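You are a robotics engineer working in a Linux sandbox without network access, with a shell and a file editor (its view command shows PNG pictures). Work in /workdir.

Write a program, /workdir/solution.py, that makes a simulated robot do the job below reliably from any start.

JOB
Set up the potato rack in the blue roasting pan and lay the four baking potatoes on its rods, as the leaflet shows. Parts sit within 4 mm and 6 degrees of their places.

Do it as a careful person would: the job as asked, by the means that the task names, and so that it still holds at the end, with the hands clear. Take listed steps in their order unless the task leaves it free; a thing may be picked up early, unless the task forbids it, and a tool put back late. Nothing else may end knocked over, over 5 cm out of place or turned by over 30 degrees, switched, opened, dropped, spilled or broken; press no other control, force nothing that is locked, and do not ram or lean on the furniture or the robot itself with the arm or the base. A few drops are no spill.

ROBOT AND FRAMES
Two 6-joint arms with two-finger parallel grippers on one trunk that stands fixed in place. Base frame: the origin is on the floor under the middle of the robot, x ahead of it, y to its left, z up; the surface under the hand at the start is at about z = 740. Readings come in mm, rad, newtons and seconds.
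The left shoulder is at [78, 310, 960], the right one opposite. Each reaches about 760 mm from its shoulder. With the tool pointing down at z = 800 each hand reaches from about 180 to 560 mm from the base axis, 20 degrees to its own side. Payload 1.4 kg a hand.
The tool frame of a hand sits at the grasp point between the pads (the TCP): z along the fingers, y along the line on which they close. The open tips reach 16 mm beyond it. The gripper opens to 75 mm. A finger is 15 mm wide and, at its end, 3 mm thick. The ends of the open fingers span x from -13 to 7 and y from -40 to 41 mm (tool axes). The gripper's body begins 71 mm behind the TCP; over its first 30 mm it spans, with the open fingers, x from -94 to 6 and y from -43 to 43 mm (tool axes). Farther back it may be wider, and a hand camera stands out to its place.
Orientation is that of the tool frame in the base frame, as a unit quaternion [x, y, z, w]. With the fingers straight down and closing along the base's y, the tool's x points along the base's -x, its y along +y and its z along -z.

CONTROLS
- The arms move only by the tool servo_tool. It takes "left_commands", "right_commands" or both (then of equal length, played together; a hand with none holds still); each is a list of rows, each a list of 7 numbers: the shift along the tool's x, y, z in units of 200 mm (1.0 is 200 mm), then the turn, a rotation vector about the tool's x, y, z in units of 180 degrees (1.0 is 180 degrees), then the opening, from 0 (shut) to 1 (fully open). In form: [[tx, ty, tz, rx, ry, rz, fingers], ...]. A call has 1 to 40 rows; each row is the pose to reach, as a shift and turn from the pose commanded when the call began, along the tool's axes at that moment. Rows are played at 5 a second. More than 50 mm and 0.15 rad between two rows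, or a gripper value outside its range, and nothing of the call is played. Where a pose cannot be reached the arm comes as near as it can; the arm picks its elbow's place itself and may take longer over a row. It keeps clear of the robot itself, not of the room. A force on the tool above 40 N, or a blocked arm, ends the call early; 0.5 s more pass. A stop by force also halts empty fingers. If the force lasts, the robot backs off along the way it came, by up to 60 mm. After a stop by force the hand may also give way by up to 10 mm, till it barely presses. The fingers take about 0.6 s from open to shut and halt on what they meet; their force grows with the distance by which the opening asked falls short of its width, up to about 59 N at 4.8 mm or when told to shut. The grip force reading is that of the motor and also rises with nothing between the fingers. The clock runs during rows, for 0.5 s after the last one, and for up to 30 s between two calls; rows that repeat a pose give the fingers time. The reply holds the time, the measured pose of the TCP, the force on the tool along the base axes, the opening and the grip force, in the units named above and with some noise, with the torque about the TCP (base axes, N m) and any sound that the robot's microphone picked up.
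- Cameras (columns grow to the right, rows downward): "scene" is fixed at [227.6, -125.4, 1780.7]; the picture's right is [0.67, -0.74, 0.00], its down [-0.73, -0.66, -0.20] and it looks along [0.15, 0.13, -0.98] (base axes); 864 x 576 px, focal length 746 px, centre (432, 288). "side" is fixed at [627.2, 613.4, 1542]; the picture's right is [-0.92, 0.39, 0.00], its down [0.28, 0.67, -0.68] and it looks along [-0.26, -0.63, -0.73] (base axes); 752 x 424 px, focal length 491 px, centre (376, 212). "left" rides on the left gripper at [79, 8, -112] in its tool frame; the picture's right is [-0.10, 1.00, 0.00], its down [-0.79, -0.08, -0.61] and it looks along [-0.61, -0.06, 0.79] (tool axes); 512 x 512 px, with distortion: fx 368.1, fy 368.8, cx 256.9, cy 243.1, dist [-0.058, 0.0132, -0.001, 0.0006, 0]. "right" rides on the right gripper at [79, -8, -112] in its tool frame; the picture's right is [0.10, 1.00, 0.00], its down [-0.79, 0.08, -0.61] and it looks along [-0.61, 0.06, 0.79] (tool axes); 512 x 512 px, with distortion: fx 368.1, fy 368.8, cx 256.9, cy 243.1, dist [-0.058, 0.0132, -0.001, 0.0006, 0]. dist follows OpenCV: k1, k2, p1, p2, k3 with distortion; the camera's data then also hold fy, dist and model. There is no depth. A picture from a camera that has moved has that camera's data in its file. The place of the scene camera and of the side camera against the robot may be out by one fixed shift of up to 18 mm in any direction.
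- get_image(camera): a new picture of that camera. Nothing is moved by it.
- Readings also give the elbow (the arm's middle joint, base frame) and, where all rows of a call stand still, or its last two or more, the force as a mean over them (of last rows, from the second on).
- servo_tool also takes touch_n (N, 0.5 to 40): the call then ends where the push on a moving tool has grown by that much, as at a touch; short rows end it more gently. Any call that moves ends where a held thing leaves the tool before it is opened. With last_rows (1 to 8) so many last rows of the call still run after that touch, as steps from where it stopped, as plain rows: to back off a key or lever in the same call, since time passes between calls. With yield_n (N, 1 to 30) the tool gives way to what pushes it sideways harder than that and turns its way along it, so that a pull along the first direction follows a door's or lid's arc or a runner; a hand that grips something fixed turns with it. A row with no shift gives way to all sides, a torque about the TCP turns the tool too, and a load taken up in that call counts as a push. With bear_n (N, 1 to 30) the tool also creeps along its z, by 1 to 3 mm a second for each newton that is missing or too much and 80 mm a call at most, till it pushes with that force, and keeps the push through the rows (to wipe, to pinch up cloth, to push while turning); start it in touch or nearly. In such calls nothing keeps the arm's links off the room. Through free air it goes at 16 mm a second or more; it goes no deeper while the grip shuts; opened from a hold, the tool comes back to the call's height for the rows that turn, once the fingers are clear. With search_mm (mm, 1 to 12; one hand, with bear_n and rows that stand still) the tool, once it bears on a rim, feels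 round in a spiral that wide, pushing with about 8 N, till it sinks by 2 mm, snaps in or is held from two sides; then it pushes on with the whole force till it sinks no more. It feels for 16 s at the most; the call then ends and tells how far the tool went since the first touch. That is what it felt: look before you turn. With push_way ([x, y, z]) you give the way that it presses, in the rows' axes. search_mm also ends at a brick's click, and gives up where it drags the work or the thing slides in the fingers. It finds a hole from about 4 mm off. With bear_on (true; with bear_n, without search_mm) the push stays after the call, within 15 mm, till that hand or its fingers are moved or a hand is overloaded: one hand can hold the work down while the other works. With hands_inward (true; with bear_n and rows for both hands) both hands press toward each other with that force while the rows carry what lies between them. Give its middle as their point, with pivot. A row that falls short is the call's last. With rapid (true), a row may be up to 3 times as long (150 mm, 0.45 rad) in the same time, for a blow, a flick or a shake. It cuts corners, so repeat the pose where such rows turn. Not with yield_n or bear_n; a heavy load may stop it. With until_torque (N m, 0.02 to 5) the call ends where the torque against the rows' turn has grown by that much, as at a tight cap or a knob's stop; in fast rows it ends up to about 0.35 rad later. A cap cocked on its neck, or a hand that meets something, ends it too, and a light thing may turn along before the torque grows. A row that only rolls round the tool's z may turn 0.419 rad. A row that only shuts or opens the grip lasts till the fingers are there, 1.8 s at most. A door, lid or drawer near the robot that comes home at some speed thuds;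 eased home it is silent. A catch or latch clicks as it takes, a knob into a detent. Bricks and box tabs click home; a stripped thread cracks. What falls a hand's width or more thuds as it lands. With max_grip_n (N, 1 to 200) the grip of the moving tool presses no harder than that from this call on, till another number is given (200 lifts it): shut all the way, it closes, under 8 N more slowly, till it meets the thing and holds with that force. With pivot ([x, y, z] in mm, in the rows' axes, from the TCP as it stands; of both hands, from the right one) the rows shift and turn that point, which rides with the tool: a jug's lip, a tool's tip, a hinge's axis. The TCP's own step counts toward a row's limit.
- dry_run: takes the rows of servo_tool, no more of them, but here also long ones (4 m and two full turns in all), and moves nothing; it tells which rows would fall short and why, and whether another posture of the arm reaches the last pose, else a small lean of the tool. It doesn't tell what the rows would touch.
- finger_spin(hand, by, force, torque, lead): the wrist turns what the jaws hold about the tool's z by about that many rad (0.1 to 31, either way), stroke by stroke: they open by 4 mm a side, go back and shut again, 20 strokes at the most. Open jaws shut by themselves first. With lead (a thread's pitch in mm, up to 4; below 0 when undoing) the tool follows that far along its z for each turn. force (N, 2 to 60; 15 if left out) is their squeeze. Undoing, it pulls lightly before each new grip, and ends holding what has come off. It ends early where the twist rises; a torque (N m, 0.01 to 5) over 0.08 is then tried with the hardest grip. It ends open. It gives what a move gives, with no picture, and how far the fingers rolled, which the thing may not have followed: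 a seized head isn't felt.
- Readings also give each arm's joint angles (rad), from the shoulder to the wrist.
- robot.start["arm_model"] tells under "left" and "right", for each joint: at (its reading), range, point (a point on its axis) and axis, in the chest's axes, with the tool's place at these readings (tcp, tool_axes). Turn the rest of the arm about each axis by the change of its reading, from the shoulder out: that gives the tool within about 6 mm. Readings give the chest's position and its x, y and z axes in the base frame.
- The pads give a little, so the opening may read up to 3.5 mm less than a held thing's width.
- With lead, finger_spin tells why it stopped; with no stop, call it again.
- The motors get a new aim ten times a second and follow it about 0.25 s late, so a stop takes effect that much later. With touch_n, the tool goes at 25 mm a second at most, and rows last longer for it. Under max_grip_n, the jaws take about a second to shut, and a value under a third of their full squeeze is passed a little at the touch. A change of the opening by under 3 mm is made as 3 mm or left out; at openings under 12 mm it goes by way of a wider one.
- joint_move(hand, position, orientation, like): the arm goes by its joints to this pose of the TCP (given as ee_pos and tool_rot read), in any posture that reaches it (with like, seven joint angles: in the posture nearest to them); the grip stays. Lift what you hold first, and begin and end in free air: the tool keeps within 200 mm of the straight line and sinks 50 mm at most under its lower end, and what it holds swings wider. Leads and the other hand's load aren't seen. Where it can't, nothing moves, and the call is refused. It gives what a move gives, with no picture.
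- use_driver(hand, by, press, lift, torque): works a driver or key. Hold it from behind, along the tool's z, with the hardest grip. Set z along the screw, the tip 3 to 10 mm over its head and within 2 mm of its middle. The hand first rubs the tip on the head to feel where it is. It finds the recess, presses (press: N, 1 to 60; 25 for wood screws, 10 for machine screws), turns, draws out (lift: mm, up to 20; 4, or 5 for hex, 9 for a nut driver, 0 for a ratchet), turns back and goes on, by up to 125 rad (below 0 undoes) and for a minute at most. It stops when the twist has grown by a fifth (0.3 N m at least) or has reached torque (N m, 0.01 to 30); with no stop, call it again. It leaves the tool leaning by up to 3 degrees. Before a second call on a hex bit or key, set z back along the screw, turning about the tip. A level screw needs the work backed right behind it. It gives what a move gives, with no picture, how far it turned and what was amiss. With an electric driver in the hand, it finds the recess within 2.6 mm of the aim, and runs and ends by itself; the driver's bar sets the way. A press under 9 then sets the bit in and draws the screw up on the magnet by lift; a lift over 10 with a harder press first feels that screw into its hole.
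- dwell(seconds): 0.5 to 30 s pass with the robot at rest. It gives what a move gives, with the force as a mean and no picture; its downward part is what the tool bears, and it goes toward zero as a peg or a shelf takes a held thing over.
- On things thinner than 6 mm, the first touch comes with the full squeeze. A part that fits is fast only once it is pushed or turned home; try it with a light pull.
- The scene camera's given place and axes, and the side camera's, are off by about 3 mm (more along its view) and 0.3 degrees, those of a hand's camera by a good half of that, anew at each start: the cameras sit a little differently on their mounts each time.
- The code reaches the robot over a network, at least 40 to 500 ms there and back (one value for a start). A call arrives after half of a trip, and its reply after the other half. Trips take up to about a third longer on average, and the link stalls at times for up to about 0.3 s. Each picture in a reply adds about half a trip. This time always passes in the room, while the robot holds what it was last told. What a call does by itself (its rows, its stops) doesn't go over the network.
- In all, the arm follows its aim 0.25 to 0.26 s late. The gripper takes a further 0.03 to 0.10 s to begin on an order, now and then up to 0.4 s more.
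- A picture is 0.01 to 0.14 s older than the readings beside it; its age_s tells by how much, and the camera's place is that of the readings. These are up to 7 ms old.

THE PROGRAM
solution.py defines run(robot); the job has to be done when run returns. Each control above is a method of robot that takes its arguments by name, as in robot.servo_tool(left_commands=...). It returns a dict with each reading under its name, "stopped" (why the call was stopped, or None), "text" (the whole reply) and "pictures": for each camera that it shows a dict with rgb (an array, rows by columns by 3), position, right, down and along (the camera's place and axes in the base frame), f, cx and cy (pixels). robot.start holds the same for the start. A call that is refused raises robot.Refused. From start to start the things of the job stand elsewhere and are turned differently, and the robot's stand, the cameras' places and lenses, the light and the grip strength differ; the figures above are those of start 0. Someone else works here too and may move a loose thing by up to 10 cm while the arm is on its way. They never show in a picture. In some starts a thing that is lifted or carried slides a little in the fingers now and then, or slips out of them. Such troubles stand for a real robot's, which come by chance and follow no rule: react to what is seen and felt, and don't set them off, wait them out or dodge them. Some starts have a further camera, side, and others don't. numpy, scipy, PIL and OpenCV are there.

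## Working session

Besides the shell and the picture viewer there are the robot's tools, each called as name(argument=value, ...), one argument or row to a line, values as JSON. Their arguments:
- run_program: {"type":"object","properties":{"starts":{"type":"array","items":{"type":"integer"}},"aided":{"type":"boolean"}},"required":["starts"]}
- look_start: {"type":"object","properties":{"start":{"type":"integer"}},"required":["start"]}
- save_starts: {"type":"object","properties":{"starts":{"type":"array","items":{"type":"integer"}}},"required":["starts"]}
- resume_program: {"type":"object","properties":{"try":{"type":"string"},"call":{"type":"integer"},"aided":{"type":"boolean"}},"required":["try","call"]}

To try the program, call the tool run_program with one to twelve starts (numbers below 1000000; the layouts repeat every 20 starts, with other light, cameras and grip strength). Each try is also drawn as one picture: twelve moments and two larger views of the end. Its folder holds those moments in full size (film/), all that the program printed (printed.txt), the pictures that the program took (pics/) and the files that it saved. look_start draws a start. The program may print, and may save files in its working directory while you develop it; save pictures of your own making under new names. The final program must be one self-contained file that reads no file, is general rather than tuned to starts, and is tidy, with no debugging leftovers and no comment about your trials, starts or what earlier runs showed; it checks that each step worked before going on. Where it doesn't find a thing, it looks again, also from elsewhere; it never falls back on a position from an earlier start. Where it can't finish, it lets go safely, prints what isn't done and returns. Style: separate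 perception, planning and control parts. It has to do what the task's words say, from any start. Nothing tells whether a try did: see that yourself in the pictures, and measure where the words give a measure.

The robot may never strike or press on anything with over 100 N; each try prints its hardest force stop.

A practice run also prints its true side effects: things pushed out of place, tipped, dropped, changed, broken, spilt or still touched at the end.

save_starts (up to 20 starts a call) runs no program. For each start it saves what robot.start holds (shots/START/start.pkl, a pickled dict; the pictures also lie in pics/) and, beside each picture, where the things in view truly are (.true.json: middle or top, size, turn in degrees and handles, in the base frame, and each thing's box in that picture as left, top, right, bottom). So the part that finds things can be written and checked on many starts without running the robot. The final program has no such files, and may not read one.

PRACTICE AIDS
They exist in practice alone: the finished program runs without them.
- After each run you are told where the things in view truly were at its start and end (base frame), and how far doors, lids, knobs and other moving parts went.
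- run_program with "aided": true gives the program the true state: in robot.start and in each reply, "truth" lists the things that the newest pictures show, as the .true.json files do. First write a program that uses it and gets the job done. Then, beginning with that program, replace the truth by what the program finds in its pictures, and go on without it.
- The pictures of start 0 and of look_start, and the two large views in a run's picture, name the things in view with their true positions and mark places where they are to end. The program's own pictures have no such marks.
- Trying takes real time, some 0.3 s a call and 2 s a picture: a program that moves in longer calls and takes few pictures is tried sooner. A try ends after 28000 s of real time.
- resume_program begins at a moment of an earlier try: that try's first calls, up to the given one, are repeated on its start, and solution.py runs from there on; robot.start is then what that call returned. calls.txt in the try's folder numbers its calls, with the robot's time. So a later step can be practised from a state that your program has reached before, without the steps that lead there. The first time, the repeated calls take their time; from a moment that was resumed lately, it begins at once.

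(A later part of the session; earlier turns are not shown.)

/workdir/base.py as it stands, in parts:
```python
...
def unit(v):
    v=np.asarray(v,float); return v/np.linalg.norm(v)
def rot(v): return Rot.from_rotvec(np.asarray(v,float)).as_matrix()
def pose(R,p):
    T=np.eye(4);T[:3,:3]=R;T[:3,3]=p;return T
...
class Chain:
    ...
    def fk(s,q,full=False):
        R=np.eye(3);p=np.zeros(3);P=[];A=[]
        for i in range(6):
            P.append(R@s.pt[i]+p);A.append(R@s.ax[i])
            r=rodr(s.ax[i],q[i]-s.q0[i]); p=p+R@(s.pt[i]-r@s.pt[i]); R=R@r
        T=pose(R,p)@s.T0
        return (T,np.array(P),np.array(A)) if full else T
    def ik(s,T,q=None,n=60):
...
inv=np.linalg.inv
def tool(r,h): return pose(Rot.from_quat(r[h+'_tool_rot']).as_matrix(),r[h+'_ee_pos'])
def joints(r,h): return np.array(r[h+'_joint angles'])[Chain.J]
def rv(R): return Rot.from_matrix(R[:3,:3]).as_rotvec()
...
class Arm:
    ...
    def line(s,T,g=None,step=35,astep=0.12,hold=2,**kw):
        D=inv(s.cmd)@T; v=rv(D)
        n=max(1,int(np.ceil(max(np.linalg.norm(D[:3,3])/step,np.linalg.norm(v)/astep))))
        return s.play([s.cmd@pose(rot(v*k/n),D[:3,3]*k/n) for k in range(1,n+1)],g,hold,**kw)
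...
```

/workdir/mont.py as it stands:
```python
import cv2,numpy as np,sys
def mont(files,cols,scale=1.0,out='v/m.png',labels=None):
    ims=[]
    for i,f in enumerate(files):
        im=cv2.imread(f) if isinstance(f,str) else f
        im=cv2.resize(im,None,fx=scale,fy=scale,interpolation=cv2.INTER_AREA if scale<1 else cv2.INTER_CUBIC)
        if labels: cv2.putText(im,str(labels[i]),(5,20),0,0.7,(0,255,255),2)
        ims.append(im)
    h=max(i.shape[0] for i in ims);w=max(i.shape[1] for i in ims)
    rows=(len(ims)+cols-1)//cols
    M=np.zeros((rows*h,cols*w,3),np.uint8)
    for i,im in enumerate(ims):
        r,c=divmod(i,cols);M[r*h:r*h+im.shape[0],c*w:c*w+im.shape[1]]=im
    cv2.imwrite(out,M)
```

View /workdir/v/a.png

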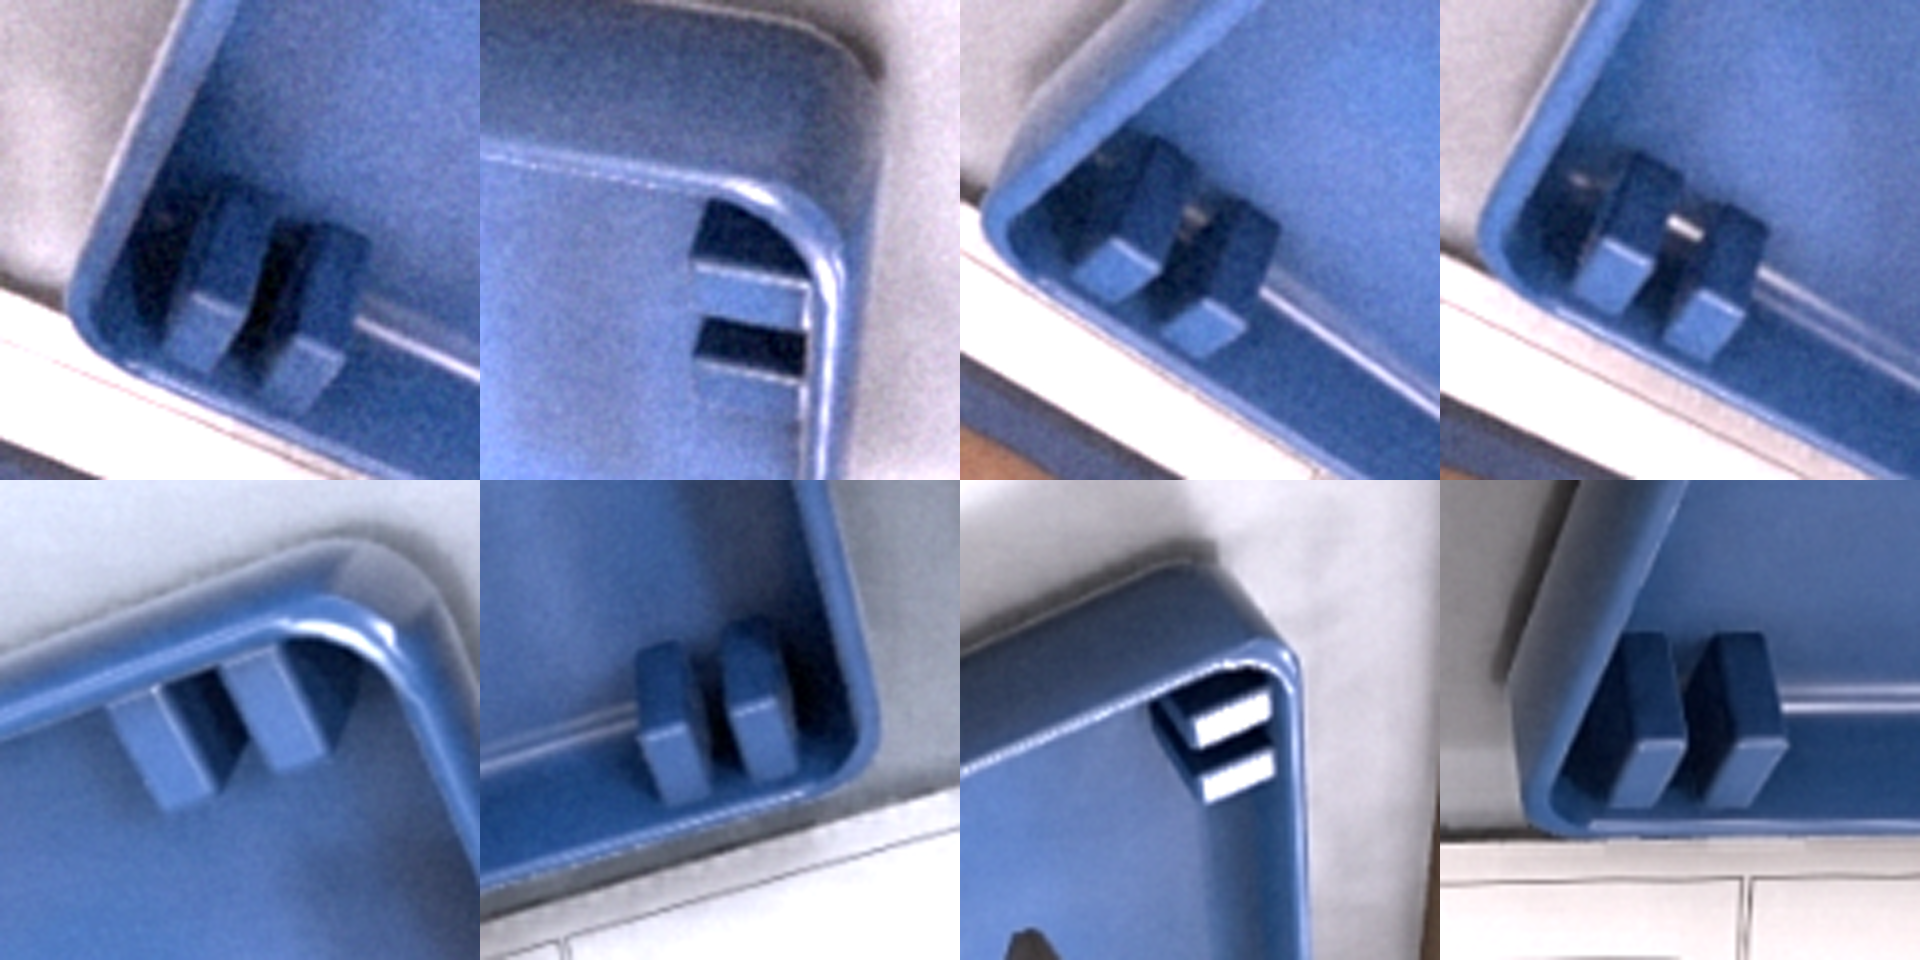

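```bash
cd /workdir; cat > vis.py <<'E'
from base import *
from scipy.ndimage import map_coordinates, gaussian_filter1d
from scipy.optimize import least_squares
class Cam:
    def __init__(s,p):
        s.rgb=p['rgb']; s.img=p['rgb'].astype(np.float32)
        R=Rot.from_matrix(np.array([p['right'],p['down'],p['along']]).T).as_matrix()
        s.T=pose(R,p['position']); s.f=np.array([p['f'],p.get('fy',p['f'])]); s.c=np.array([p['cx'],p['cy']],float)
        s.d=np.array(p.get('dist',np.zeros(5)),float); s.h,s.w=s.rgb.shape[:2]
    def pc(s,X):
        z=np.maximum(X[...,2],1e-3);x=X[...,0]/z;y=X[...,1]/z;r2=np.minimum(x*x+y*y,2.0);k1,k2,p1,p2,k3=s.d
        g=1+r2*(k1+r2*(k2+r2*k3))
        return np.stack([x*g+2*p1*x*y+p2*(r2+2*x*x),y*g+p1*(r2+2*y*y)+2*p2*x*y],-1)*s.f+s.c-OFF
    def proj(s,X,T=None):
        T=s.T if T is None else T
        return s.pc((np.asarray(X,float)-T[:3,3])@T[:3,:3])
    def rays(s,uv,T=None):
        T=s.T if T is None else T
        K=np.array([[s.f[0],0,s.c[0]-OFF],[0,s.f[1],s.c[1]-OFF],[0,0,1]])
        n=cv2.undistortPoints(np.asarray(uv,float).reshape(-1,1,2),K,s.d).reshape(-1,2)
        return np.c_[n,np.ones(len(n))]@T[:3,:3].T
    def plane(s,uv,z,T=None):
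        T=s.T if T is None else T
        d=s.rays(uv,T); return T[:3,3]+d*((z-T[2,3])/d[:,2])[:,None]
    def sample(s,uv,img=None):
        img=s.img if img is None else img
        sh=uv.shape[:-1];u=uv.reshape(-1,sh[-1],2).astype(np.float32)
        return cv2.remap(img,u,None,cv2.INTER_LINEAR,borderMode=cv2.BORDER_REPLICATE).reshape(*sh,-1)
OFF=0.5
def tf(T,X): return np.asarray(X,float)@T[:3,:3].T+T[:3,3]
def ex(x): return pose(rot(x[3:]),x[:3])
def loop(a,b,r,z,n=6):
    P=[]
    for k,(sx,sy) in enumerate([(1,1),(-1,1),(-1,-1),(1,-1)]):
        t=(k+np.arange(n+1)/n)*np.pi/2
        P.append(np.c_[sx*(a-r)+r*np.cos(t),sy*(b-r)+r*np.sin(t),np.full(n+1,z)])
    return np.vstack(P)
GEO=dict(a=85,b=135,h=28,r=12,e=1.5,e0=1.5,a0=85,b0=135)
def pan_pts(g):
    P=[]
    for t in np.linspace(0,np.pi/2,4):
        i=g['e']*(1-np.cos(t));P.append(loop(g['a']-i,g['b']-i,g['r']-i,g['h']-g['e']*(1-np.sin(t))))
        i=g['e0']*(1-np.cos(t));P.append(loop(g['a0']-i,g['b0']-i,g['r']-i,g['e0']*(1-np.sin(t))))
    return np.vstack(P)
def hull_samples(cam,T,P,step=5):
    X=(P-T[:3,3])@T[:3,:3]; n=X[:,:2]/np.maximum(X[:,2:],5)
    idx=cv2.convexHull((n*1000).astype(np.float32),returnPoints=False).ravel()
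    j=np.roll(idx,-1); L=np.linalg.norm(n[j]-n[idx],axis=1)*cam.f[0]; L=np.minimum(L,3000)
    cs=np.r_[0,np.cumsum(L)]; s=np.arange(0,cs[-1],step); k=np.searchsorted(cs,s,'right')-1; t=(s-cs[k])/L[k]
    a,b=idx[k],j[k]; za,zb=X[a,2],X[b,2]; t=t*za/(t*za+(1-t)*zb)
    S=P[a]*(1-t[:,None])+P[b]*t[:,None]; D=P[b]-P[a];D/=np.linalg.norm(D,axis=1)[:,None]
    uv=cam.proj(S,T);d=cam.proj(S+0.1*D,T)-uv;d/=np.linalg.norm(d,axis=1)[:,None]+1e-12
    nr=np.c_[d[:,1],-d[:,0]]
    ok=(uv>3).all(1)&(uv[:,0]<cam.w-4)&(uv[:,1]<cam.h-4)&(((S-T[:3,3])@T[:3,2])>20)
    return a[ok],b[ok],t[ok],uv[ok],nr[ok]
def profiles(cam,uv,nr,R,img=None,ds=0.5):
    s=np.arange(-R,R+1e-6,ds);tg=np.c_[-nr[:,1],nr[:,0]]
    return s,sum(cam.sample(uv[:,None]+nr[:,None]*s[None,:,None]+tg[:,None]*k,img) for k in(-2,-1,0,1,2))/5
def peak(g,s):
    k=np.clip(g.argmax(1),1,len(s)-2);i=np.arange(len(g));a,b,c=g[i,k-1],g[i,k],g[i,k+1]
    return s[k]+np.clip(0.5*(a-c)/np.minimum(a-2*b+c,-1e-6),-1,1)*(s[1]-s[0]),b,k
def pan_edges(cam,uv,nr,R):
    s,p=profiles(cam,uv,nr,R+4)
    p=gaussian_filter1d(p,1.0,axis=1)
    bl=np.log((p[...,2]+8)/(p[...,0]+8))
    g=-np.gradient(gaussian_filter1d(bl,1.5,axis=1),0.5,axis=1)
    g[:,np.abs(s)>R]=0
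    d,m,k=peak(g,s);i=np.arange(len(g))
    pin,pout=p[i,np.maximum(k-6,0)],p[i,np.minimum(k+6,len(s)-1)]
    bin_,bout=bl[i,np.maximum(k-6,0)],bl[i,np.minimum(k+6,len(s)-1)]
    g2=np.gradient(p[...,0],0.5,axis=1)*(np.abs(s[None]-d[:,None])<2.6)
    d2,m2,_=peak(g2,s)
    ok=(bin_-bout>0.18)&(bout<0.3)&(m2>2.5)&(pout[:,0]>pin[:,0]+10)
    return d2,ok
def fit_pan(cam,T,g=GEO,Rs=(30,20,12,6,3,3),sig=(10,0.08)):
    P=pan_pts(g);T0=T
    for R in Rs:
        a,b,t,uv,nr=hull_samples(cam,T,P);d,ok=pan_edges(cam,uv,nr,R)
        a,b,t,uv,nr,d=a[ok],b[ok],t[ok],uv[ok],nr[ok],d[ok]
        S=P[a]*(1-t[:,None])+P[b]*t[:,None];m=uv+nr*d[:,None]
        def f(x):
            Tn=T@ex(x);D=inv(T0)@Tn
            return np.r_[((cam.proj(S,Tn)-m)*nr).sum(1),D[:3,3]/sig[0]*max(1,R/3),rv(D)/sig[1]]
        o=least_squares(f,np.zeros(6),loss='cauchy',f_scale=max(0.4,R/6),x_scale=[1,1,1,.004,.004,.004],max_nfev=15);T=T@ex(o.x)
    return T,(a,b,t,m,nr),o.fun[:-6]
def draw(cam,uvs,scale=1,cols=((0,255,0),(0,0,255),(0,255,255))):
    im=cv2.resize(cam.rgb[:,:,::-1].copy(),None,fx=scale,fy=scale,interpolation=cv2.INTER_CUBIC)
    for uv,c in zip(uvs,cols):
        for p in uv:
            if np.abs(p).max()<5000: cv2.circle(im,tuple(int(v) for v in np.round((p+0.5)*scale-0.5)),1,c,-1)
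    return im
E
cat > t3.py <<'E'
from vis import *
from mont import *
np.set_printoptions(precision=2,suppress=True,linewidth=160)
L=pickle.load(open('runs/003_start3/log.pkl','rb'))
W=pose(np.eye(3),[535,0,740]);out=[];ims=[]
for t,c,r,last,cmd in L[:44]:
    cam=Cam(r['pictures'][c]);T0=inv(W)@cam.T
    T,m,res=fit_pan(cam,T0);D=inv(T0)@T
    tl=tool(last,c);E=W@T@inv(cam.T)@tl
    print(t,len(res),np.median(np.abs(res)).round(2),(np.abs(res)<1).mean().round(2),E[:3,3]-tl[:3,3],np.degrees(rv(E@inv(tl))))
    out.append((t,c,cam,T,m,last,cmd));ims.append(draw(cam,[m[3],hull_samples(cam,T,pan_pts(GEO))[3],hull_samples(cam,T0,pan_pts(GEO))[3]])[:330])
pickle.dump(out,open('fit3.pkl','wb'))
mont([ims[i] for i in (0,3,14,17,19,22,25,38)],4,1,'v/a.png')
E
time python3 t3.py
```

```text
right0 152 0.16 0.9 [-8.96 -0.63  7.06] [ 1.53 -0.64 -1.19]
right1 132 0.43 0.77 [-13.03   3.55   5.  ] [ 1.04 -1.82 -1.27]
right2 87 0.17 0.76 [-2.49  1.36  9.58] [ 1.08  0.19 -1.34]
right3 141 0.23 0.78 [-2.45 -0.4   7.52] [ 1.01  0.01 -1.44]
right4 129 0.5 0.64 [-8.22 -5.49  5.5 ] [ 2.15 -0.24 -0.29]
right5 153 0.17 0.82 [-3.18 -0.5   3.47] [ 1.94 -0.12 -1.29]
right6 134 0.39 0.77 [-10.46   0.35   9.92] [ 1.09 -0.67 -1.37]
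right7 155 0.13 0.94 [-9.08  2.46 -0.94] [ 2.05 -0.87 -1.06]
right8 153 0.46 0.81 [-11.58   6.33   0.34] [ 0.95 -2.46 -1.24]
right9 174 0.23 0.92 [-10.04   1.7   -2.59] [ 2.05 -1.75 -1.24]
right10 158 0.19 0.91 [-6.57  1.24  1.51] [ 2.09 -0.89 -0.91]
right11 100 0.2 0.9 [-1.9  -6.79  2.17] [ 3.2  -0.08 -1.46]
right12 178 0.42 0.79 [-14.     3.56  -0.13] [ 1.36 -2.55 -1.37]
right13 126 0.2 0.83 [-8.19 -1.03  3.94] [ 2.16 -0.76 -0.58]
right14 128 0.09 1.0 [-4.66  1.89  0.76] [ 1.96 -1.81 -1.13]
right15 130 0.39 0.74 [-6.84  1.43 -1.46] [ 0.95 -4.   -1.15]
right16 106 0.25 0.84 [-5.45 -3.41  5.65] [ 1.66 -0.37 -1.8 ]
right17 128 0.08 0.95 [-5.83 -6.58  9.52] [ 1.05  0.36 -0.91]
right18 140 0.63 0.64 [-6.63 -1.68  8.09] [ 1.33  0.09 -1.33]
right19 91 0.08 0.93 [-18.91  -2.71  14.15] [ 2.06 -0.94 -1.4 ]
right20 113 0.54 0.73 [-4.09  7.03 13.78] [-0.63  0.74 -1.93]
right21 136 0.16 0.88 [-2.48 -4.73  4.03] [ 1.69  0.14 -1.82]
left0 152 0.15 0.93 [-0.13  8.19 -2.9 ] [1.66 2.28 0.04]
left1 175 0.2 0.94 [-6.92  5.68 -7.14] [2.6  0.37 0.5 ]
left2 109 0.24 0.85 [-7.78  5.69 -2.5 ] [2.17 1.47 0.24]
left3 140 0.16 0.93 [ 0.3   8.4  -1.71] [ 1.66  2.28 -0.14]
left4 121 0.25 0.83 [-0.97  6.12 -4.84] [2.56 0.85 0.2 ]
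left5 140 0.2 0.92 [-3.31  6.8  -2.34] [ 1.1   2.41 -0.26]
left6 147 0.15 0.93 [-2.55  9.64 -1.65] [ 1.59  1.73 -0.1 ]
left7 115 0.32 0.88 [-7.4   4.36 -1.61] [ 2.89 -0.09  0.11]
left8 168 0.22 0.93 [-7.68  6.77 -6.95] [ 2.65 -0.55  0.21]
left9 206 0.15 0.92 [-6.45  4.32 -6.29] [2.42 0.47 0.03]
left10 125 0.12 0.94 [-0.68  7.87 -4.04] [ 1.16  2.35 -0.1 ]
left11 115 0.27 0.88 [-7.72  9.5  -0.48] [1.98 1.29 0.37]
left12 121 0.27 0.87 [-10.19   4.12  -3.74] [2.33 0.63 0.69]
left13 151 0.21 0.85 [-4.57  7.48 -2.57] [2.07 1.24 0.56]
left14 99 0.2 0.83 [-4.67  8.57  1.63] [2.   1.43 0.35]
left15 105 0.1 0.92 [ 0.81 11.33 -1.44] [1.65 2.22 0.1 ]
left16 79 0.25 0.8 [-6.23  7.32  2.  ] [2.1  1.58 0.09]
left17 96 0.11 0.88 [ -0.78 -19.66 -16.07] [ 1.56 -1.71 -0.09]
left18 118 0.27 0.82 [-6.07  5.67 -5.83] [ 1.71 -0.3  -0.33]
left19 146 0.17 0.92 [-3.7   8.93 -1.26] [ 1.62  2.07 -0.26]
left20 112 0.18 0.94 [-8.52  6.74 -2.6 ] [1.66 1.9  0.15]
left21 111 0.19 0.95 [-7.8   9.64 -0.89] [1.87 1.99 0.73]
real	0m4.843s
user	0m4.193s
sys	0m0.675s
```

View /workdir/v/a.png

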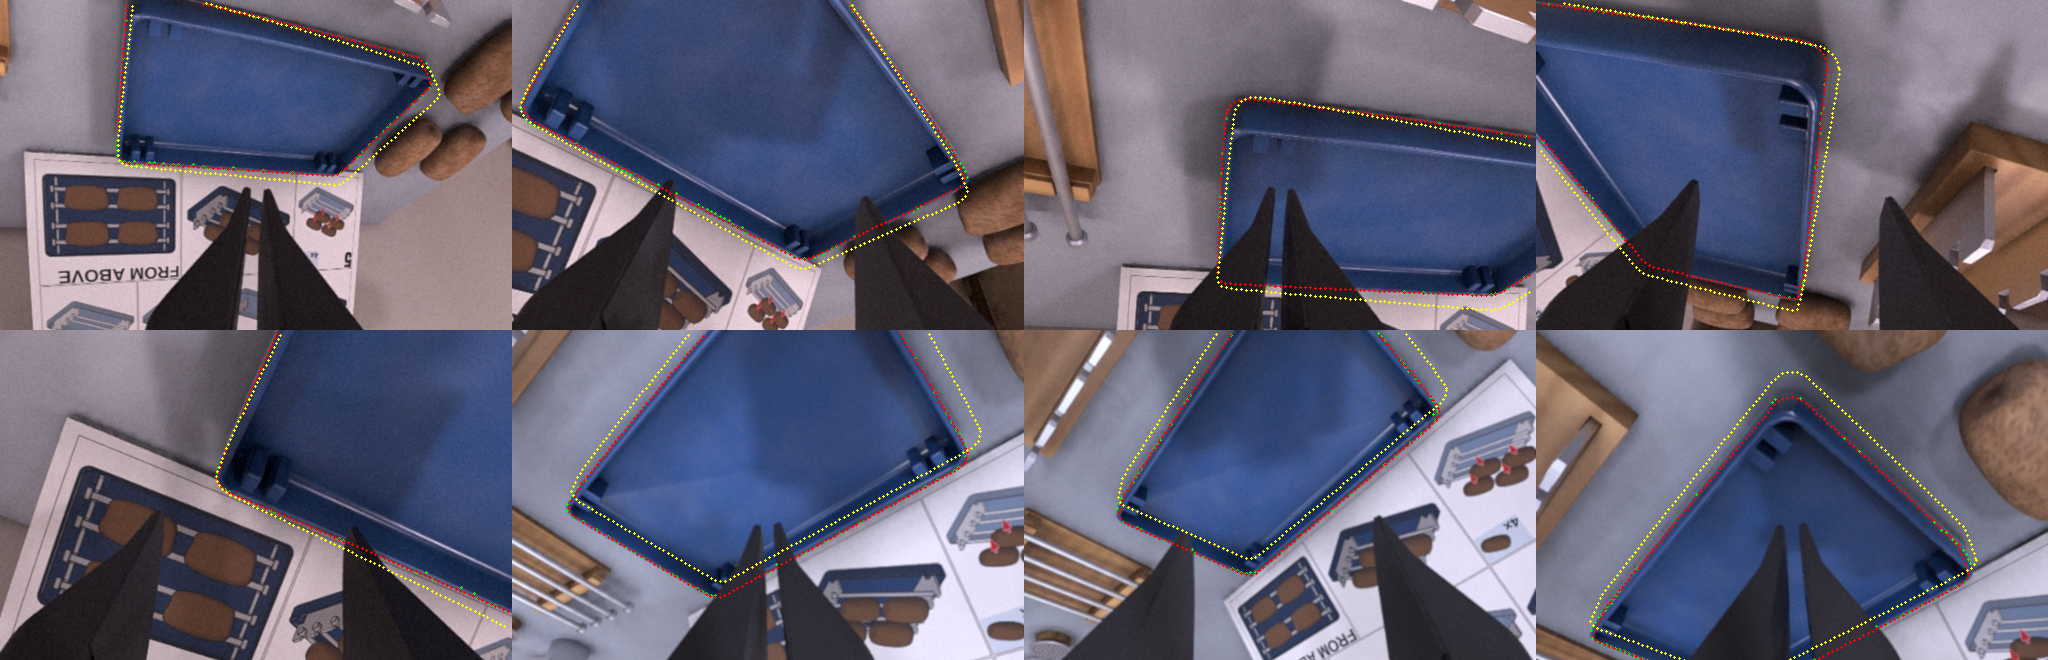

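```bash
cd /workdir; cat > ba.py <<'E'
from vis import *
from scipy.sparse import lil_matrix, coo_matrix
import scipy.sparse as sp, scipy.sparse.linalg as spl
np.set_printoptions(precision=2,suppress=True,linewidth=170)
def leaf_matches(cams,Ts,plane):
    # warp each picture onto the leaflet plane, and match patches against the best-covering one
    pass
if __name__=='__main__':
    F=pickle.load(open('fit3.pkl','rb'))
    sift=cv2.SIFT_create(contrastThreshold=0.02);K=[]
    for t,c,cam,T,m,last,cmd in F:
        g=cv2.cvtColor(cam.rgb,cv2.COLOR_RGB2GRAY);k,d=sift.detectAndCompute(g,None);K.append((np.array([p.pt for p in k])-0.25,d))
    P=[]
    bf=cv2.BFMatcher()
    for i,j in[(0,1),(0,5),(0,7),(0,9),(1,6),(22,25),(23,28),(7,10),(0,12),(2,6),(22,28)]:
        for a,b in bf.knnMatch(K[i][1],K[j][1],k=2):
            if a.distance>0.6*b.distance: continue
            u,v=K[i][0][a.queryIdx],K[j][0][a.trainIdx]
            if np.linalg.norm(u-v)<3: continue
            r1=unit(F[i][2].rays(u,F[i][3])[0]);r2=unit(F[j][2].rays(v,F[j][3])[0]);c1=F[i][3][:3,3];c2=F[j][3][:3,3]
            if r1@r2>0.995: continue
            s=np.linalg.lstsq(np.c_[r1,-r2],c2-c1,rcond=None)[0];p,q=c1+r1*s[0],c2+r2*s[1]
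            if np.linalg.norm(p-q)<3 and s.min()>0 and 90<p[0]<400 and 0<p[2]<300: P.append((p+q)/2)
    P=np.array(P);print(len(P))
    o=least_squares(lambda x:P[:,0]-(x[0]+x[1]*P[:,2]+x[2]*P[:,1]),[100,0.5,0],loss='cauchy');print(o.x,np.degrees(np.arctan(o.x[1])),np.median(np.abs(o.fun)),P.min(0),P.max(0))
E
python3 ba.py
```

```text
453
[106.43   0.53  -0.03] 27.987901326599882 4.501036574245404 [  91.82 -223.02    0.55] [230.18 213.01 198.76]
```

```bash
cd /workdir; cat > ba.py <<'E'
from vis import *
import scipy.sparse as sp, scipy.sparse.linalg as spl
np.set_printoptions(precision=2,suppress=True,linewidth=170)
F=pickle.load(open('fit3.pkl','rb'));N=len(F)
cams=[f[2] for f in F];Ts=[f[3] for f in F]
sift=cv2.SIFT_create(contrastThreshold=0.02,enable_precise_upscale=True);K=[]
for cam in cams:
    g=cv2.cvtColor(cam.rgb,cv2.COLOR_RGB2GRAY);m=(cv2.erode(cv2.dilate(g,np.ones((9,9))),np.ones((21,21)))>75).astype(np.uint8)
    k,d=sift.detectAndCompute(g,m);k2=np.array([p.pt for p in k]);s=np.array([p.size for p in k]);K.append((k2[s<9],d[s<9]))
bf=cv2.BFMatcher();M=[]
for i in range(N):
  for j in range(i):
    mm=[a for a,b in bf.knnMatch(K[i][1],K[j][1],k=2) if a.distance<0.65*b.distance]
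    if len(mm)<8: continue
    u=K[i][0][[a.queryIdx for a in mm]];v=K[j][0][[a.trainIdx for a in mm]]
    def hit(k,u):
        d=cams[k].rays(u,Ts[k]);c=Ts[k][:3,3];n=np.array([1,0,-0.55]);return c+d*((100-c@n)/(d@n))[:,None]
    p,q=hit(i,u),hit(j,v);ok=(np.linalg.norm(p-q,axis=1)<30)&(p[:,2]>-10)&(np.abs(p[:,1])<230)&(p[:,2]<330)
    if ok.sum()<8: continue
    u,v=u[ok],v[ok];H,inl=cv2.findHomography(cams[i].rays(u,np.eye(4))[:,:2]*368,cams[j].rays(v,np.eye(4))[:,:2]*368,cv2.RANSAC,1.0)
    if H is None or inl.sum()<8: continue
    k=np.where(inl.ravel())[0][:40];M.append((i,j,cams[i].rays(u[k],np.eye(4)),cams[j].rays(v[k],np.eye(4))))
print(len(M),sum(len(m[2]) for m in M))
I=np.concatenate([[m[0]]*len(m[2]) for m in M]);J=np.concatenate([[m[1]]*len(m[2]) for m in M]);U=np.vstack([m[2] for m in M]);V=np.vstack([m[3] for m in M])
gk=['r','e','e0','a0','b0'];geo=dict(GEO);pl=np.array([100,0.55,0.]);bias=0.
T00=[inv(pose(np.eye(3),[535,0,740]))@c.T for c in cams]
for it in range(8):
    P=pan_pts(geo);E=[]
    for c,T in zip(cams,Ts):
        a,b,t,uv,nr=hull_samples(c,T,P,4);d,ok=pan_edges(c,uv,nr,3 if it>2 else 6);E.append((a[ok],b[ok],t[ok],(uv+nr*d[:,None])[ok],nr[ok]))
    def res(x):
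        Tn=np.array([T@ex(x[6*i:6*i+6]) for i,T in enumerate(Ts)]);y=x[6*N:]
        g=dict(geo)
        for k,v in zip(gk,y[4:]): g[k]+=v
        P=pan_pts(g);p=pl+y[:3];n=np.array([1,-p[2],-p[1]]);o=[]
        for c,T,(a,b,t,m,nr) in zip(cams,Tn,E):
            o.append(((c.proj(P[a]*(1-t[:,None])+P[b]*t[:,None],T)-m)*nr).sum(1)+bias+y[3])
        d=np.einsum('nij,nj->ni',Tn[I,:3,:3],U);c=Tn[I,:3,3];X=c+d*((p[0]-c@n)/(d@n))[:,None]
        Y=np.einsum('nji,nj->ni',Tn[J,:3,:3],X-Tn[J,:3,3]);o.append(((Y[:,:2]/Y[:,2:]-V[:,:2])*368).ravel())
        return np.concatenate(o)
    x=np.zeros(6*N+4+len(gk));ne=sum(len(e[0]) for e in E)
    owner=np.concatenate([[i]*len(e[0]) for i,e in enumerate(E)])
    for k in range(3):
        r=res(x);cols=[]
        for q in range(len(x)):
            h=np.zeros(len(x));h[q]=1e-5;cols.append(sp.csc_matrix(((res(x+h)-r)/1e-5)[:,None]))
        Jm=sp.hstack(cols).tocsr();w=1/(1+(r/(0.4 if it>2 else 2))**2);w[ne:]*=0.2
        H=(Jm.T@sp.diags(w)@Jm).toarray();x=x-np.linalg.solve(H+1e-4*np.eye(len(x)),Jm.T@(w*r))
        if it>1: break
    r=res(x);Ts=[T@ex(x[6*i:6*i+6]) for i,T in enumerate(Ts)];y=x[6*N:];pl=pl+y[:3];bias+=y[3]
    for k,v in zip(gk,y[4:]): geo[k]+=v
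    print(it,np.median(np.abs(r[:ne])).round(3),np.median(np.abs(r[ne:])).round(3),pl,round(bias,2),{k:round(float(v),2) for k,v in geo.items()},flush=True)
pickle.dump(([(f[0],f[1],f[2],T,f[5],f[6]) for f,T in zip(F,Ts)],geo,pl),open('ba3.pkl','wb'))
W=pose(np.eye(3),[535,0,740])
for i,(f,T) in enumerate(zip(F,Ts)):
    tl=tool(f[5],f[1]);Ee=W@T@inv(f[2].T)@tl
    print(f[0],((I==i)|(J==i)).sum(),np.median(np.abs(r[:ne][owner==i])).round(2),Ee[:3,3]-tl[:3,3],np.degrees(rv(Ee@inv(tl))))
E
time python3 ba.py
```

```text
383 7973
0 0.274 0.238 [103.3    0.59  -0.01] -1.23 {'a': 85.0, 'b': 135.0, 'h': 28.0, 'r': 13.07, 'e': 1.71, 'e0': 7.91, 'a0': 83.82, 'b0': 134.17}
1 0.26 0.23 [103.32   0.59  -0.01] -1.25 {'a': 85.0, 'b': 135.0, 'h': 28.0, 'r': 12.33, 'e': 1.53, 'e0': 7.57, 'a0': 83.76, 'b0': 133.95}
2 0.255 0.23 [103.32   0.59  -0.01] -1.17 {'a': 85.0, 'b': 135.0, 'h': 28.0, 'r': 12.24, 'e': 1.45, 'e0': 7.61, 'a0': 83.71, 'b0': 133.95}
3 0.212 0.215 [103.32   0.59  -0.  ] -1.15 {'a': 85.0, 'b': 135.0, 'h': 28.0, 'r': 12.4, 'e': 1.55, 'e0': 7.39, 'a0': 83.88, 'b0': 133.96}
4 0.2 0.21 [103.31   0.59  -0.  ] -1.17 {'a': 85.0, 'b': 135.0, 'h': 28.0, 'r': 12.46, 'e': 1.61, 'e0': 7.23, 'a0': 83.99, 'b0': 133.97}
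5 0.194 0.21 [103.28   0.59  -0.  ] -1.2 {'a': 85.0, 'b': 135.0, 'h': 28.0, 'r': 12.49, 'e': 1.65, 'e0': 7.12, 'a0': 84.06, 'b0': 133.97}
6 0.191 0.21 [103.24   0.59  -0.  ] -1.22 {'a': 85.0, 'b': 135.0, 'h': 28.0, 'r': 12.49, 'e': 1.63, 'e0': 7.07, 'a0': 84.12, 'b0': 133.98}
7 0.192 0.21 [103.2    0.59  -0.  ] -1.24 {'a': 85.0, 'b': 135.0, 'h': 28.0, 'r': 12.5, 'e': 1.64, 'e0': 7.03, 'a0': 84.18, 'b0': 133.98}
right0 687 0.18 [0.56 0.94 3.72] [ 1.79  0.09 -1.1 ]
right1 628 0.21 [-0.67  0.57  2.1 ] [ 2.    0.06 -1.2 ]
right2 357 0.28 [0.5  3.19 1.78] [ 1.69  0.19 -1.36]
right3 332 0.16 [ 1.26 -0.62  2.41] [ 1.83  0.48 -1.41]
right4 56 0.43 [-2.61 -0.78  3.21] [ 1.88  0.47 -0.42]
right5 395 0.13 [ 0.59 -0.19  1.22] [ 2.02  0.56 -1.32]
right6 357 0.25 [-0.97  2.39  3.07] [ 1.7   0.15 -1.02]
right7 584 0.26 [ 0.06  3.13 -0.74] [ 1.97  0.28 -1.2 ]
right8 343 0.29 [-0.91  2.18 -1.22] [ 2.   -0.24 -1.23]
right9 626 0.17 [ 0.59  2.62 -1.14] [ 1.87  0.12 -1.42]
right10 578 0.31 [0.55 1.14 1.29] [ 2.11  0.24 -0.9 ]
right11 211 0.27 [-0.13  3.24 -0.26] [ 2.03  0.24 -1.39]
right12 543 0.27 [ 0.5   1.92 -0.2 ] [ 1.79 -0.13 -1.51]
right13 343 0.18 [-2.23  1.83  2.51] [ 1.84  0.34 -0.91]
right14 539 0.09 [1.18 2.35 2.09] [ 2.12 -0.26 -1.04]
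right15 0 0.29 [-0.99  3.18  3.94] [ 0.69 -0.89 -1.51]
right16 115 0.19 [ 0.56 -0.12  2.75] [ 1.79  0.05 -1.52]
right17 0 0.09 [-3.83 -0.02  6.15] [ 1.03  0.07 -1.08]
right18 40 0.24 [-1.26  2.17  2.77] [ 1.69 -0.07 -1.4 ]
right19 52 0.08 [-0.7  -0.38  1.77] [ 2.04  0.16 -1.34]
right20 94 0.31 [1.16 3.81 8.73] [ 1.26  1.58 -2.43]
right21 0 0.14 [-0.25  0.51  0.98] [ 1.53  0.07 -1.86]
left0 513 0.15 [ 0.74  5.92 -5.04] [1.94 1.77 0.2 ]
left1 456 0.13 [ 2.05  7.12 -7.28] [2.21 1.61 0.16]
left2 539 0.34 [-1.42  3.31 -5.93] [1.92 1.95 0.02]
left3 914 0.24 [ 1.75  5.45 -4.29] [2.02 1.81 0.2 ]
left4 306 0.27 [ 1.46  4.23 -5.32] [2.81 1.56 0.7 ]
left5 579 0.24 [-0.52 -0.14 -5.4 ] [ 1.48  2.44 -0.04]
left6 551 0.21 [ 1.08  5.81 -4.73] [1.83 1.88 0.  ]
left7 839 0.22 [ 1.47  6.33 -4.39] [2.15 1.58 0.12]
left8 369 0.23 [ 2.69  6.55 -5.75] [2.7  1.23 0.16]
left9 374 0.16 [ 0.03  4.61 -6.48] [ 2.31  1.64 -0.07]
left10 574 0.19 [-0.16  0.26 -7.57] [ 1.41  2.47 -0.02]
left11 704 0.19 [ 0.53  5.25 -6.  ] [1.73 2.03 0.07]
left12 595 0.29 [-0.88  3.67 -7.33] [ 1.81  1.84 -0.09]
left13 384 0.18 [ 0.23  5.51 -5.28] [1.94 1.98 0.25]
left14 548 0.19 [ 0.44  5.53 -2.42] [1.75 1.86 0.02]
left15 0 0.09 [ 1.26  6.41 -2.93] [1.99 2.12 0.23]
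left16 468 0.15 [-0.31  3.65 -2.95] [ 1.74  1.83 -0.47]
left17 103 0.16 [ -0.78 -24.03  -7.87] [3.63 1.26 4.74]
left18 62 0.17 [-0.85  2.71 -2.21] [ 1.84  2.21 -0.22]
left19 0 0.13 [-1.35  2.18 -4.44] [ 1.81  1.91 -0.16]
left20 104 0.11 [-1.15  1.28 -5.89] [ 1.55  2.24 -0.03]
left21 84 0.1 [ 0.08  4.43 -5.36] [1.63 2.08 0.28]
real	0m25.430s
user	0m25.163s
sys	0m1.140s
```

```bash
cd /workdir; cat > t4.py <<'E'
from vis import *
np.set_printoptions(precision=2,suppress=True,linewidth=170)
st=pickle.load(open('shots/3/start.pkl','rb'))
F,geo,pl=pickle.load(open('ba3.pkl','rb'));W=pose(np.eye(3),[535,0,740])
for h in('right','left'):
    ch=Chain(st,h);D=[]
    pq=None
    for t,c,cam,T,last,cmd in F:
        if c!=h: continue
        q=joints(last,h);tl=tool(last,h);q,_=ch.ik(tl,q);qc,_=ch.ik(cmd,q);sg=np.sign(q-pq) if pq is not None else np.sign(qc-q);pq=q
        if t in('right15','right17','right21','right20','right4','left15','left17','left19','left18','right18','right19'): continue
        D.append((t,q,qc,sg,W@T,inv(tl)@cam.T,last))
    def model(x,d,mode):
        q=d[1]+x[:6]
        if mode>=1: q=q+x[12:18]*d[3]
        if mode>=2:
            T,P,A=ch.fk(d[1],True);m=[(P[2],0.7),(P[3],0.7),((P[5]+T[:3,3])/2,1.0)]
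            tau=np.array([sum(w*np.cross(p-P[i],[0,0,-1])@A[i] for k,(p,w) in enumerate(m) if not(i>2 and k<2) and not(i==2 and k<1)) for i in range(6)])
            q=q+x[18:24]*tau/500
        return ch.fk(q)@d[5]@ex(x[6:12])
    for mode in(0,1,2):
        def f(x):
            o=[]
            for d in D:
                tl=model(x,d,mode)@inv(d[5]);tt=d[4]@inv(d[5]);o+=[*(tt[:3,3]-tl[:3,3]),*(rv(tt@inv(tl))*200)]
            return np.r_[o,x[6:9]/2,x[9:12]/0.005,x[:6]/0.1,x[12:]/0.03]
        o=least_squares(f,np.zeros(24),loss='soft_l1');r=o.fun[:6*len(D)].reshape(-1,6)
        print(h,mode,'rms',r.std(0)*[1,1,1,.286,.286,.286],'\n  off',np.degrees(o.x[:6]),'mount',o.x[6:9],np.degrees(o.x[9:12]),'\n  back',np.degrees(o.x[12:18]),'sag',np.degrees(o.x[18:]))
    for d in D:
        q,_=ch.ik(d[4]@inv(d[5]@ex(o.x[6:12])),d[1]);print(d[0],np.degrees(q-d[1]),d[3],np.degrees(d[1]).round(0))
E
python3 t4.py
```

```text
right 0 rms [0.85 1.15 1.1  0.13 0.16 0.16] 
  off [-0.44 -0.44  0.85 -1.03 -1.33  1.39] mount [ 0.25  1.   -0.35] [-0.22 -0.02 -0.03] 
  back [0. 0. 0. 0. 0. 0.] sag [0. 0. 0. 0. 0. 0.]
right 1 rms [0.85 0.79 1.03 0.12 0.16 0.08] 
  off [-0.49 -0.36  0.92 -1.12 -1.33  1.36] mount [ 0.46  1.49 -0.93] [-0.28 -0.02 -0.03] 
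  back [-0.12 -0.01 -0.07 -0.05 -0.09 -0.05] sag [0. 0. 0. 0. 0. 0.]
right 2 rms [0.8  0.81 0.92 0.12 0.16 0.08] 
  off [-0.49 -1.28  0.7  -1.12 -1.37  1.36] mount [ 0.39  1.15 -0.47] [-0.25 -0.04 -0.05] 
  back [-0.12 -0.05 -0.06 -0.04 -0.08 -0.05] sag [ 0.    0.5   0.28  0.36  0.68 -0.01]
right0 [-0.54 -0.4   0.4  -0.62 -1.18  1.35] [-1. -1.  1. -1. -1. -1.] [ 27.   9. 109.  29.  86.  14.]
right1 [-0.51 -0.76  1.32 -1.29 -1.26  1.48] [ 1.  1. -1.  1.  1. -1.] [32. 26. 88. 36. 91.  9.]
right2 [-0.27 -0.22  0.52 -0.86 -1.19  1.5 ] [-1.  1. -1.  1. -1. -1.] [ 25.  43.  50.  70.  80. -21.]
right3 [-0.77 -0.27  0.5  -0.57 -1.55  1.17] [ 1.  1.  1. -1.  1.  1.] [ 27.  49.  60.  53.  81. -13.]
right5 [-0.78 -0.36  0.74 -0.75 -1.7   1.15] [ 1.  1. -1.  1.  1.  1.] [ 32.  50.  60.  52.  88. -19.]
right6 [-0.25 -0.52  0.78 -0.82 -1.18  1.36] [-1. -1.  1. -1. -1.  1.] [22. 27. 83. 46. 77. -8.]
right7 [-0.39 -0.15  0.62 -0.95 -1.31  1.51] [ 1. -1.  1.  1.  1.  1.] [ 46.  26.  85.  48. 111.  23.]
right8 [-0.32 -1.74  3.75 -2.95 -1.27  1.33] [-1.  1. -1.  1. -1. -1.] [36. 51. 46. 68. 99.  8.]
right9 [-0.45 -0.31  0.99 -1.25 -1.27  1.46] [ 1. -1.  1. -1.  1.  1.] [ 44.  34.  73.  58. 108.  24.]
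right10 [-0.55 -0.6   1.24 -1.38 -1.74  1.09] [-1.  1.  1. -1.  1.  1.] [ 41.  35.  80.  43. 110.  61.]
right11 [-0.35 -0.33  0.98 -1.31 -1.44  1.49] [-1.  1. -1.  1. -1. -1.] [ 28.  45.  53.  67.  85. -42.]
right12 [-0.37 -0.94  2.1  -1.98 -1.16  1.55] [ 1. -1.  1. -1.  1.  1.] [33. 32. 65. 65. 94. 30.]
right13 [-0.28 -0.59  0.89 -0.82 -1.19  1.39] [-1. -1.  1. -1. -1. -1.] [ 29.  31.  88.  32.  83. -25.]
right14 [-0.54 -0.43  0.79 -1.21 -1.66  1.09] [-1.  1.  1. -1.  1.  1.] [26. 33. 98. 30. 95. 20.]
right16 [-0.7  -0.44  0.58 -0.57 -1.3   1.37] [ 1. -1.  1. -1. -1. -1.] [25. 36. 94. 30. 91.  2.]
left 0 rms [1.37 1.63 1.28 0.16 0.11 0.23] 
  off [-0.12  1.75 -1.96  2.78  0.87 -0.36] mount [1.09 1.51 1.4 ] [-0.03 -0.03 -0.08] 
  back [0. 0. 0. 0. 0. 0.] sag [0. 0. 0. 0. 0. 0.]
left 1 rms [0.78 1.28 0.85 0.14 0.1  0.15] 
  off [-0.11  2.04 -2.04  2.75  0.89 -0.4 ] mount [0.55 2.31 0.44] [-0.11 -0.06 -0.08] 
  back [-0.2  -0.14 -0.03 -0.11 -0.03 -0.07] sag [0. 0. 0. 0. 0. 0.]
left 2 rms [0.71 1.25 0.54 0.15 0.11 0.15] 
  off [-0.12  3.   -3.09  2.57  0.88 -0.41] mount [0.48 2.69 0.11] [-0.09 -0.04 -0.06] 
  back [-0.2  -0.09 -0.04 -0.04 -0.05 -0.07] sag [-0.   -0.57  1.19  0.69 -1.35 -0.11]
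left0 [-0.3   2.5  -3.16  3.23  0.96 -0.36] [ 1.  1. -1.  1. -1. -1.] [27. 51. 48. 65. 82. -9.]
left1 [-0.46  2.   -1.34  1.97  0.65 -0.68] [ 1. -1.  1. -1.  1.  1.] [ 36.  19. 108.  24.  96.  36.]
left2 [ 0.12  1.79 -1.74  2.66  1.01 -0.31] [-1.  1. -1.  1. -1. -1.] [24. 35. 89. 30. 76. -5.]
left3 [-0.43  2.38 -2.75  3.04  0.74 -0.45] [ 1.  1. -1.  1.  1. -1.] [ 32.  39.  56.  67.  92. -12.]
left4 [ 0.17  3.15 -4.28  4.33  1.44  0.46] [ 1.  1.  1. -1.  1.  1.] [ 37.  40.  73.  47. 108.  68.]
left5 [ 0.37  2.37 -2.39  2.74  1.03  0.05] [-1. -1.  1.  1. -1. -1.] [ 13.  31.  78.  54.  65. -29.]
left6 [-0.46  2.06 -2.13  2.7   0.67 -0.68] [ 1.  1. -1.  1.  1.  1.] [ 28.  37.  70.  54.  85. -19.]
left7 [-0.41  1.98 -2.03  2.6   0.81 -0.51] [ 1.  1. -1.  1.  1.  1.] [36. 42. 62. 59. 97.  1.]
left8 [-0.19  2.37 -2.31  2.71  1.13 -0.29] [ 1. -1.  1.  1.  1.  1.] [ 42.  35.  70.  62. 102.  58.]
left9 [-0.02  2.05 -2.03  2.68  0.75 -0.47] [-1.  1.  1. -1.  1. -1.] [ 37.  35.  88.  29. 102.  35.]
left10 [ 0.12  2.65 -2.49  2.61  0.82 -0.18] [-1. -1.  1.  1. -1. -1.] [ 15.  27.  91.  40.  67. -64.]
left11 [-0.43  1.96 -1.4   2.13  0.66 -0.61] [ 1. -1. -1.  1.  1.  1.] [ 25.  25.  86.  48.  83. -22.]
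left12 [ 0.01  1.78 -1.46  2.3   0.8  -0.56] [-1.  1.  1. -1. -1.  1.] [25. 32. 89. 28. 78. -3.]
left13 [-0.23  2.15 -2.61  3.22  0.97 -0.35] [ 1.  1. -1.  1. -1. -1.] [25. 45. 71. 42. 77. -9.]
left14 [-0.36  1.99 -2.47  2.99  0.79 -0.47] [ 1.  1. -1.  1.  1. -1.] [ 26.  47.  69.  53.  89. -12.]
left16 [-0.09  1.97 -2.35  2.88  0.85 -0.73] [-1.  1. -1.  1. -1.  1.] [ 24.  45.  74.  50.  83. -19.]
left20 [ 0.31  2.01 -1.94  2.64  0.92 -0.13] [-1. -1.  1. -1.  1.  1.] [ 18.  28. 109.  16.  76.  -1.]
left21 [-0.18  1.94 -1.86  2.55  0.83 -0.27] [ 1.  1. -1.  1.  1. -1.] [ 21.  28. 108.  17.  83.  -2.]
```

```bash
cd /workdir; cat > t5.py <<'E'
from vis import *
from mont import *
F,geo,pl=pickle.load(open('ba3.pkl','rb'))
S=12
def rect(z,sx,sy):
    xs=np.arange(55,90,1/S);ys=np.arange(92,138,1/S);X=np.stack([*np.meshgrid(xs*sx,ys*sy,indexing='ij'),np.full((len(xs),len(ys)),z)],-1)
    acc=0;n=0
    for t,c,cam,T,last,cmd in F:
        if t in('left17','right20'): continue
        uv=cam.proj(X,T)
        if uv.min()<0 or uv.max()>511 or uv[...,1].max()>200: continue
        im=cam.sample(uv)[...,::-1];im=im/np.median(im[...,0]);w=1/np.linalg.norm(T[:3,3]-X[200,200])**2;acc=acc+w*im;n+=w
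    im=np.clip(acc/n*150,0,255).astype(np.uint8)
    for y in range(95,138,5): cv2.line(im,((y-92)*S,0),((y-92)*S,12),(0,255,255),1);cv2.putText(im,str(y),((y-92)*S-12,25),0,0.4,(0,255,255))
    for x in range(60,90,5): cv2.line(im,(0,(x-55)*S),(12,(x-55)*S),(0,255,255),1);cv2.putText(im,str(x),(14,(x-55)*S+4),0,0.4,(0,255,255))
    return im
mont([rect(z,1,sy) for sy in(1,-1) for z in(22,24,26)],3,1,'v/a.png',[22,24,26]*2)
# leaflet
a=np.arctan(pl[1]);S2=5
ys=np.arange(-20,-215,-1/S2);ts=np.arange(150,0,-1/S2);Y,Tt=np.meshgrid(ys,ts);Z=Tt*np.cos(a);X=np.stack([pl[0]+pl[1]*Z+pl[2]*Y,Y,Z],-1)
ims=[];ws=[]
for t,c,cam,T,last,cmd in F:
    if t in('left17','right20') or c=='left': continue
    uv=cam.proj(X,T);im=cam.sample(uv)[...,::-1];g=cv2.erode(cv2.dilate(cv2.GaussianBlur(cam.rgb.max(2),(0,0),2),np.ones((5,5))),np.ones((15,15)))
    ok=(uv>1).all(-1)&(uv<510).all(-1)&(cam.sample(uv,g)[...,0]>62)&(uv[...,1]<340)
    ims.append(im);ws.append(ok/np.linalg.norm(T[:3,3]-X[400,500])**4)
ims=np.array(ims);ws=np.array(ws)[...,None];cv2.imwrite('v/b.png',(ims*ws).sum(0)/(ws.sum(0)+1e-20))
E
python3 t5.py
```

```text
[ WARN:0@5.643] global loadsave.cpp:1063 imwrite_ Unsupported depth image for selected encoder is fallbacked to CV_8U.
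```

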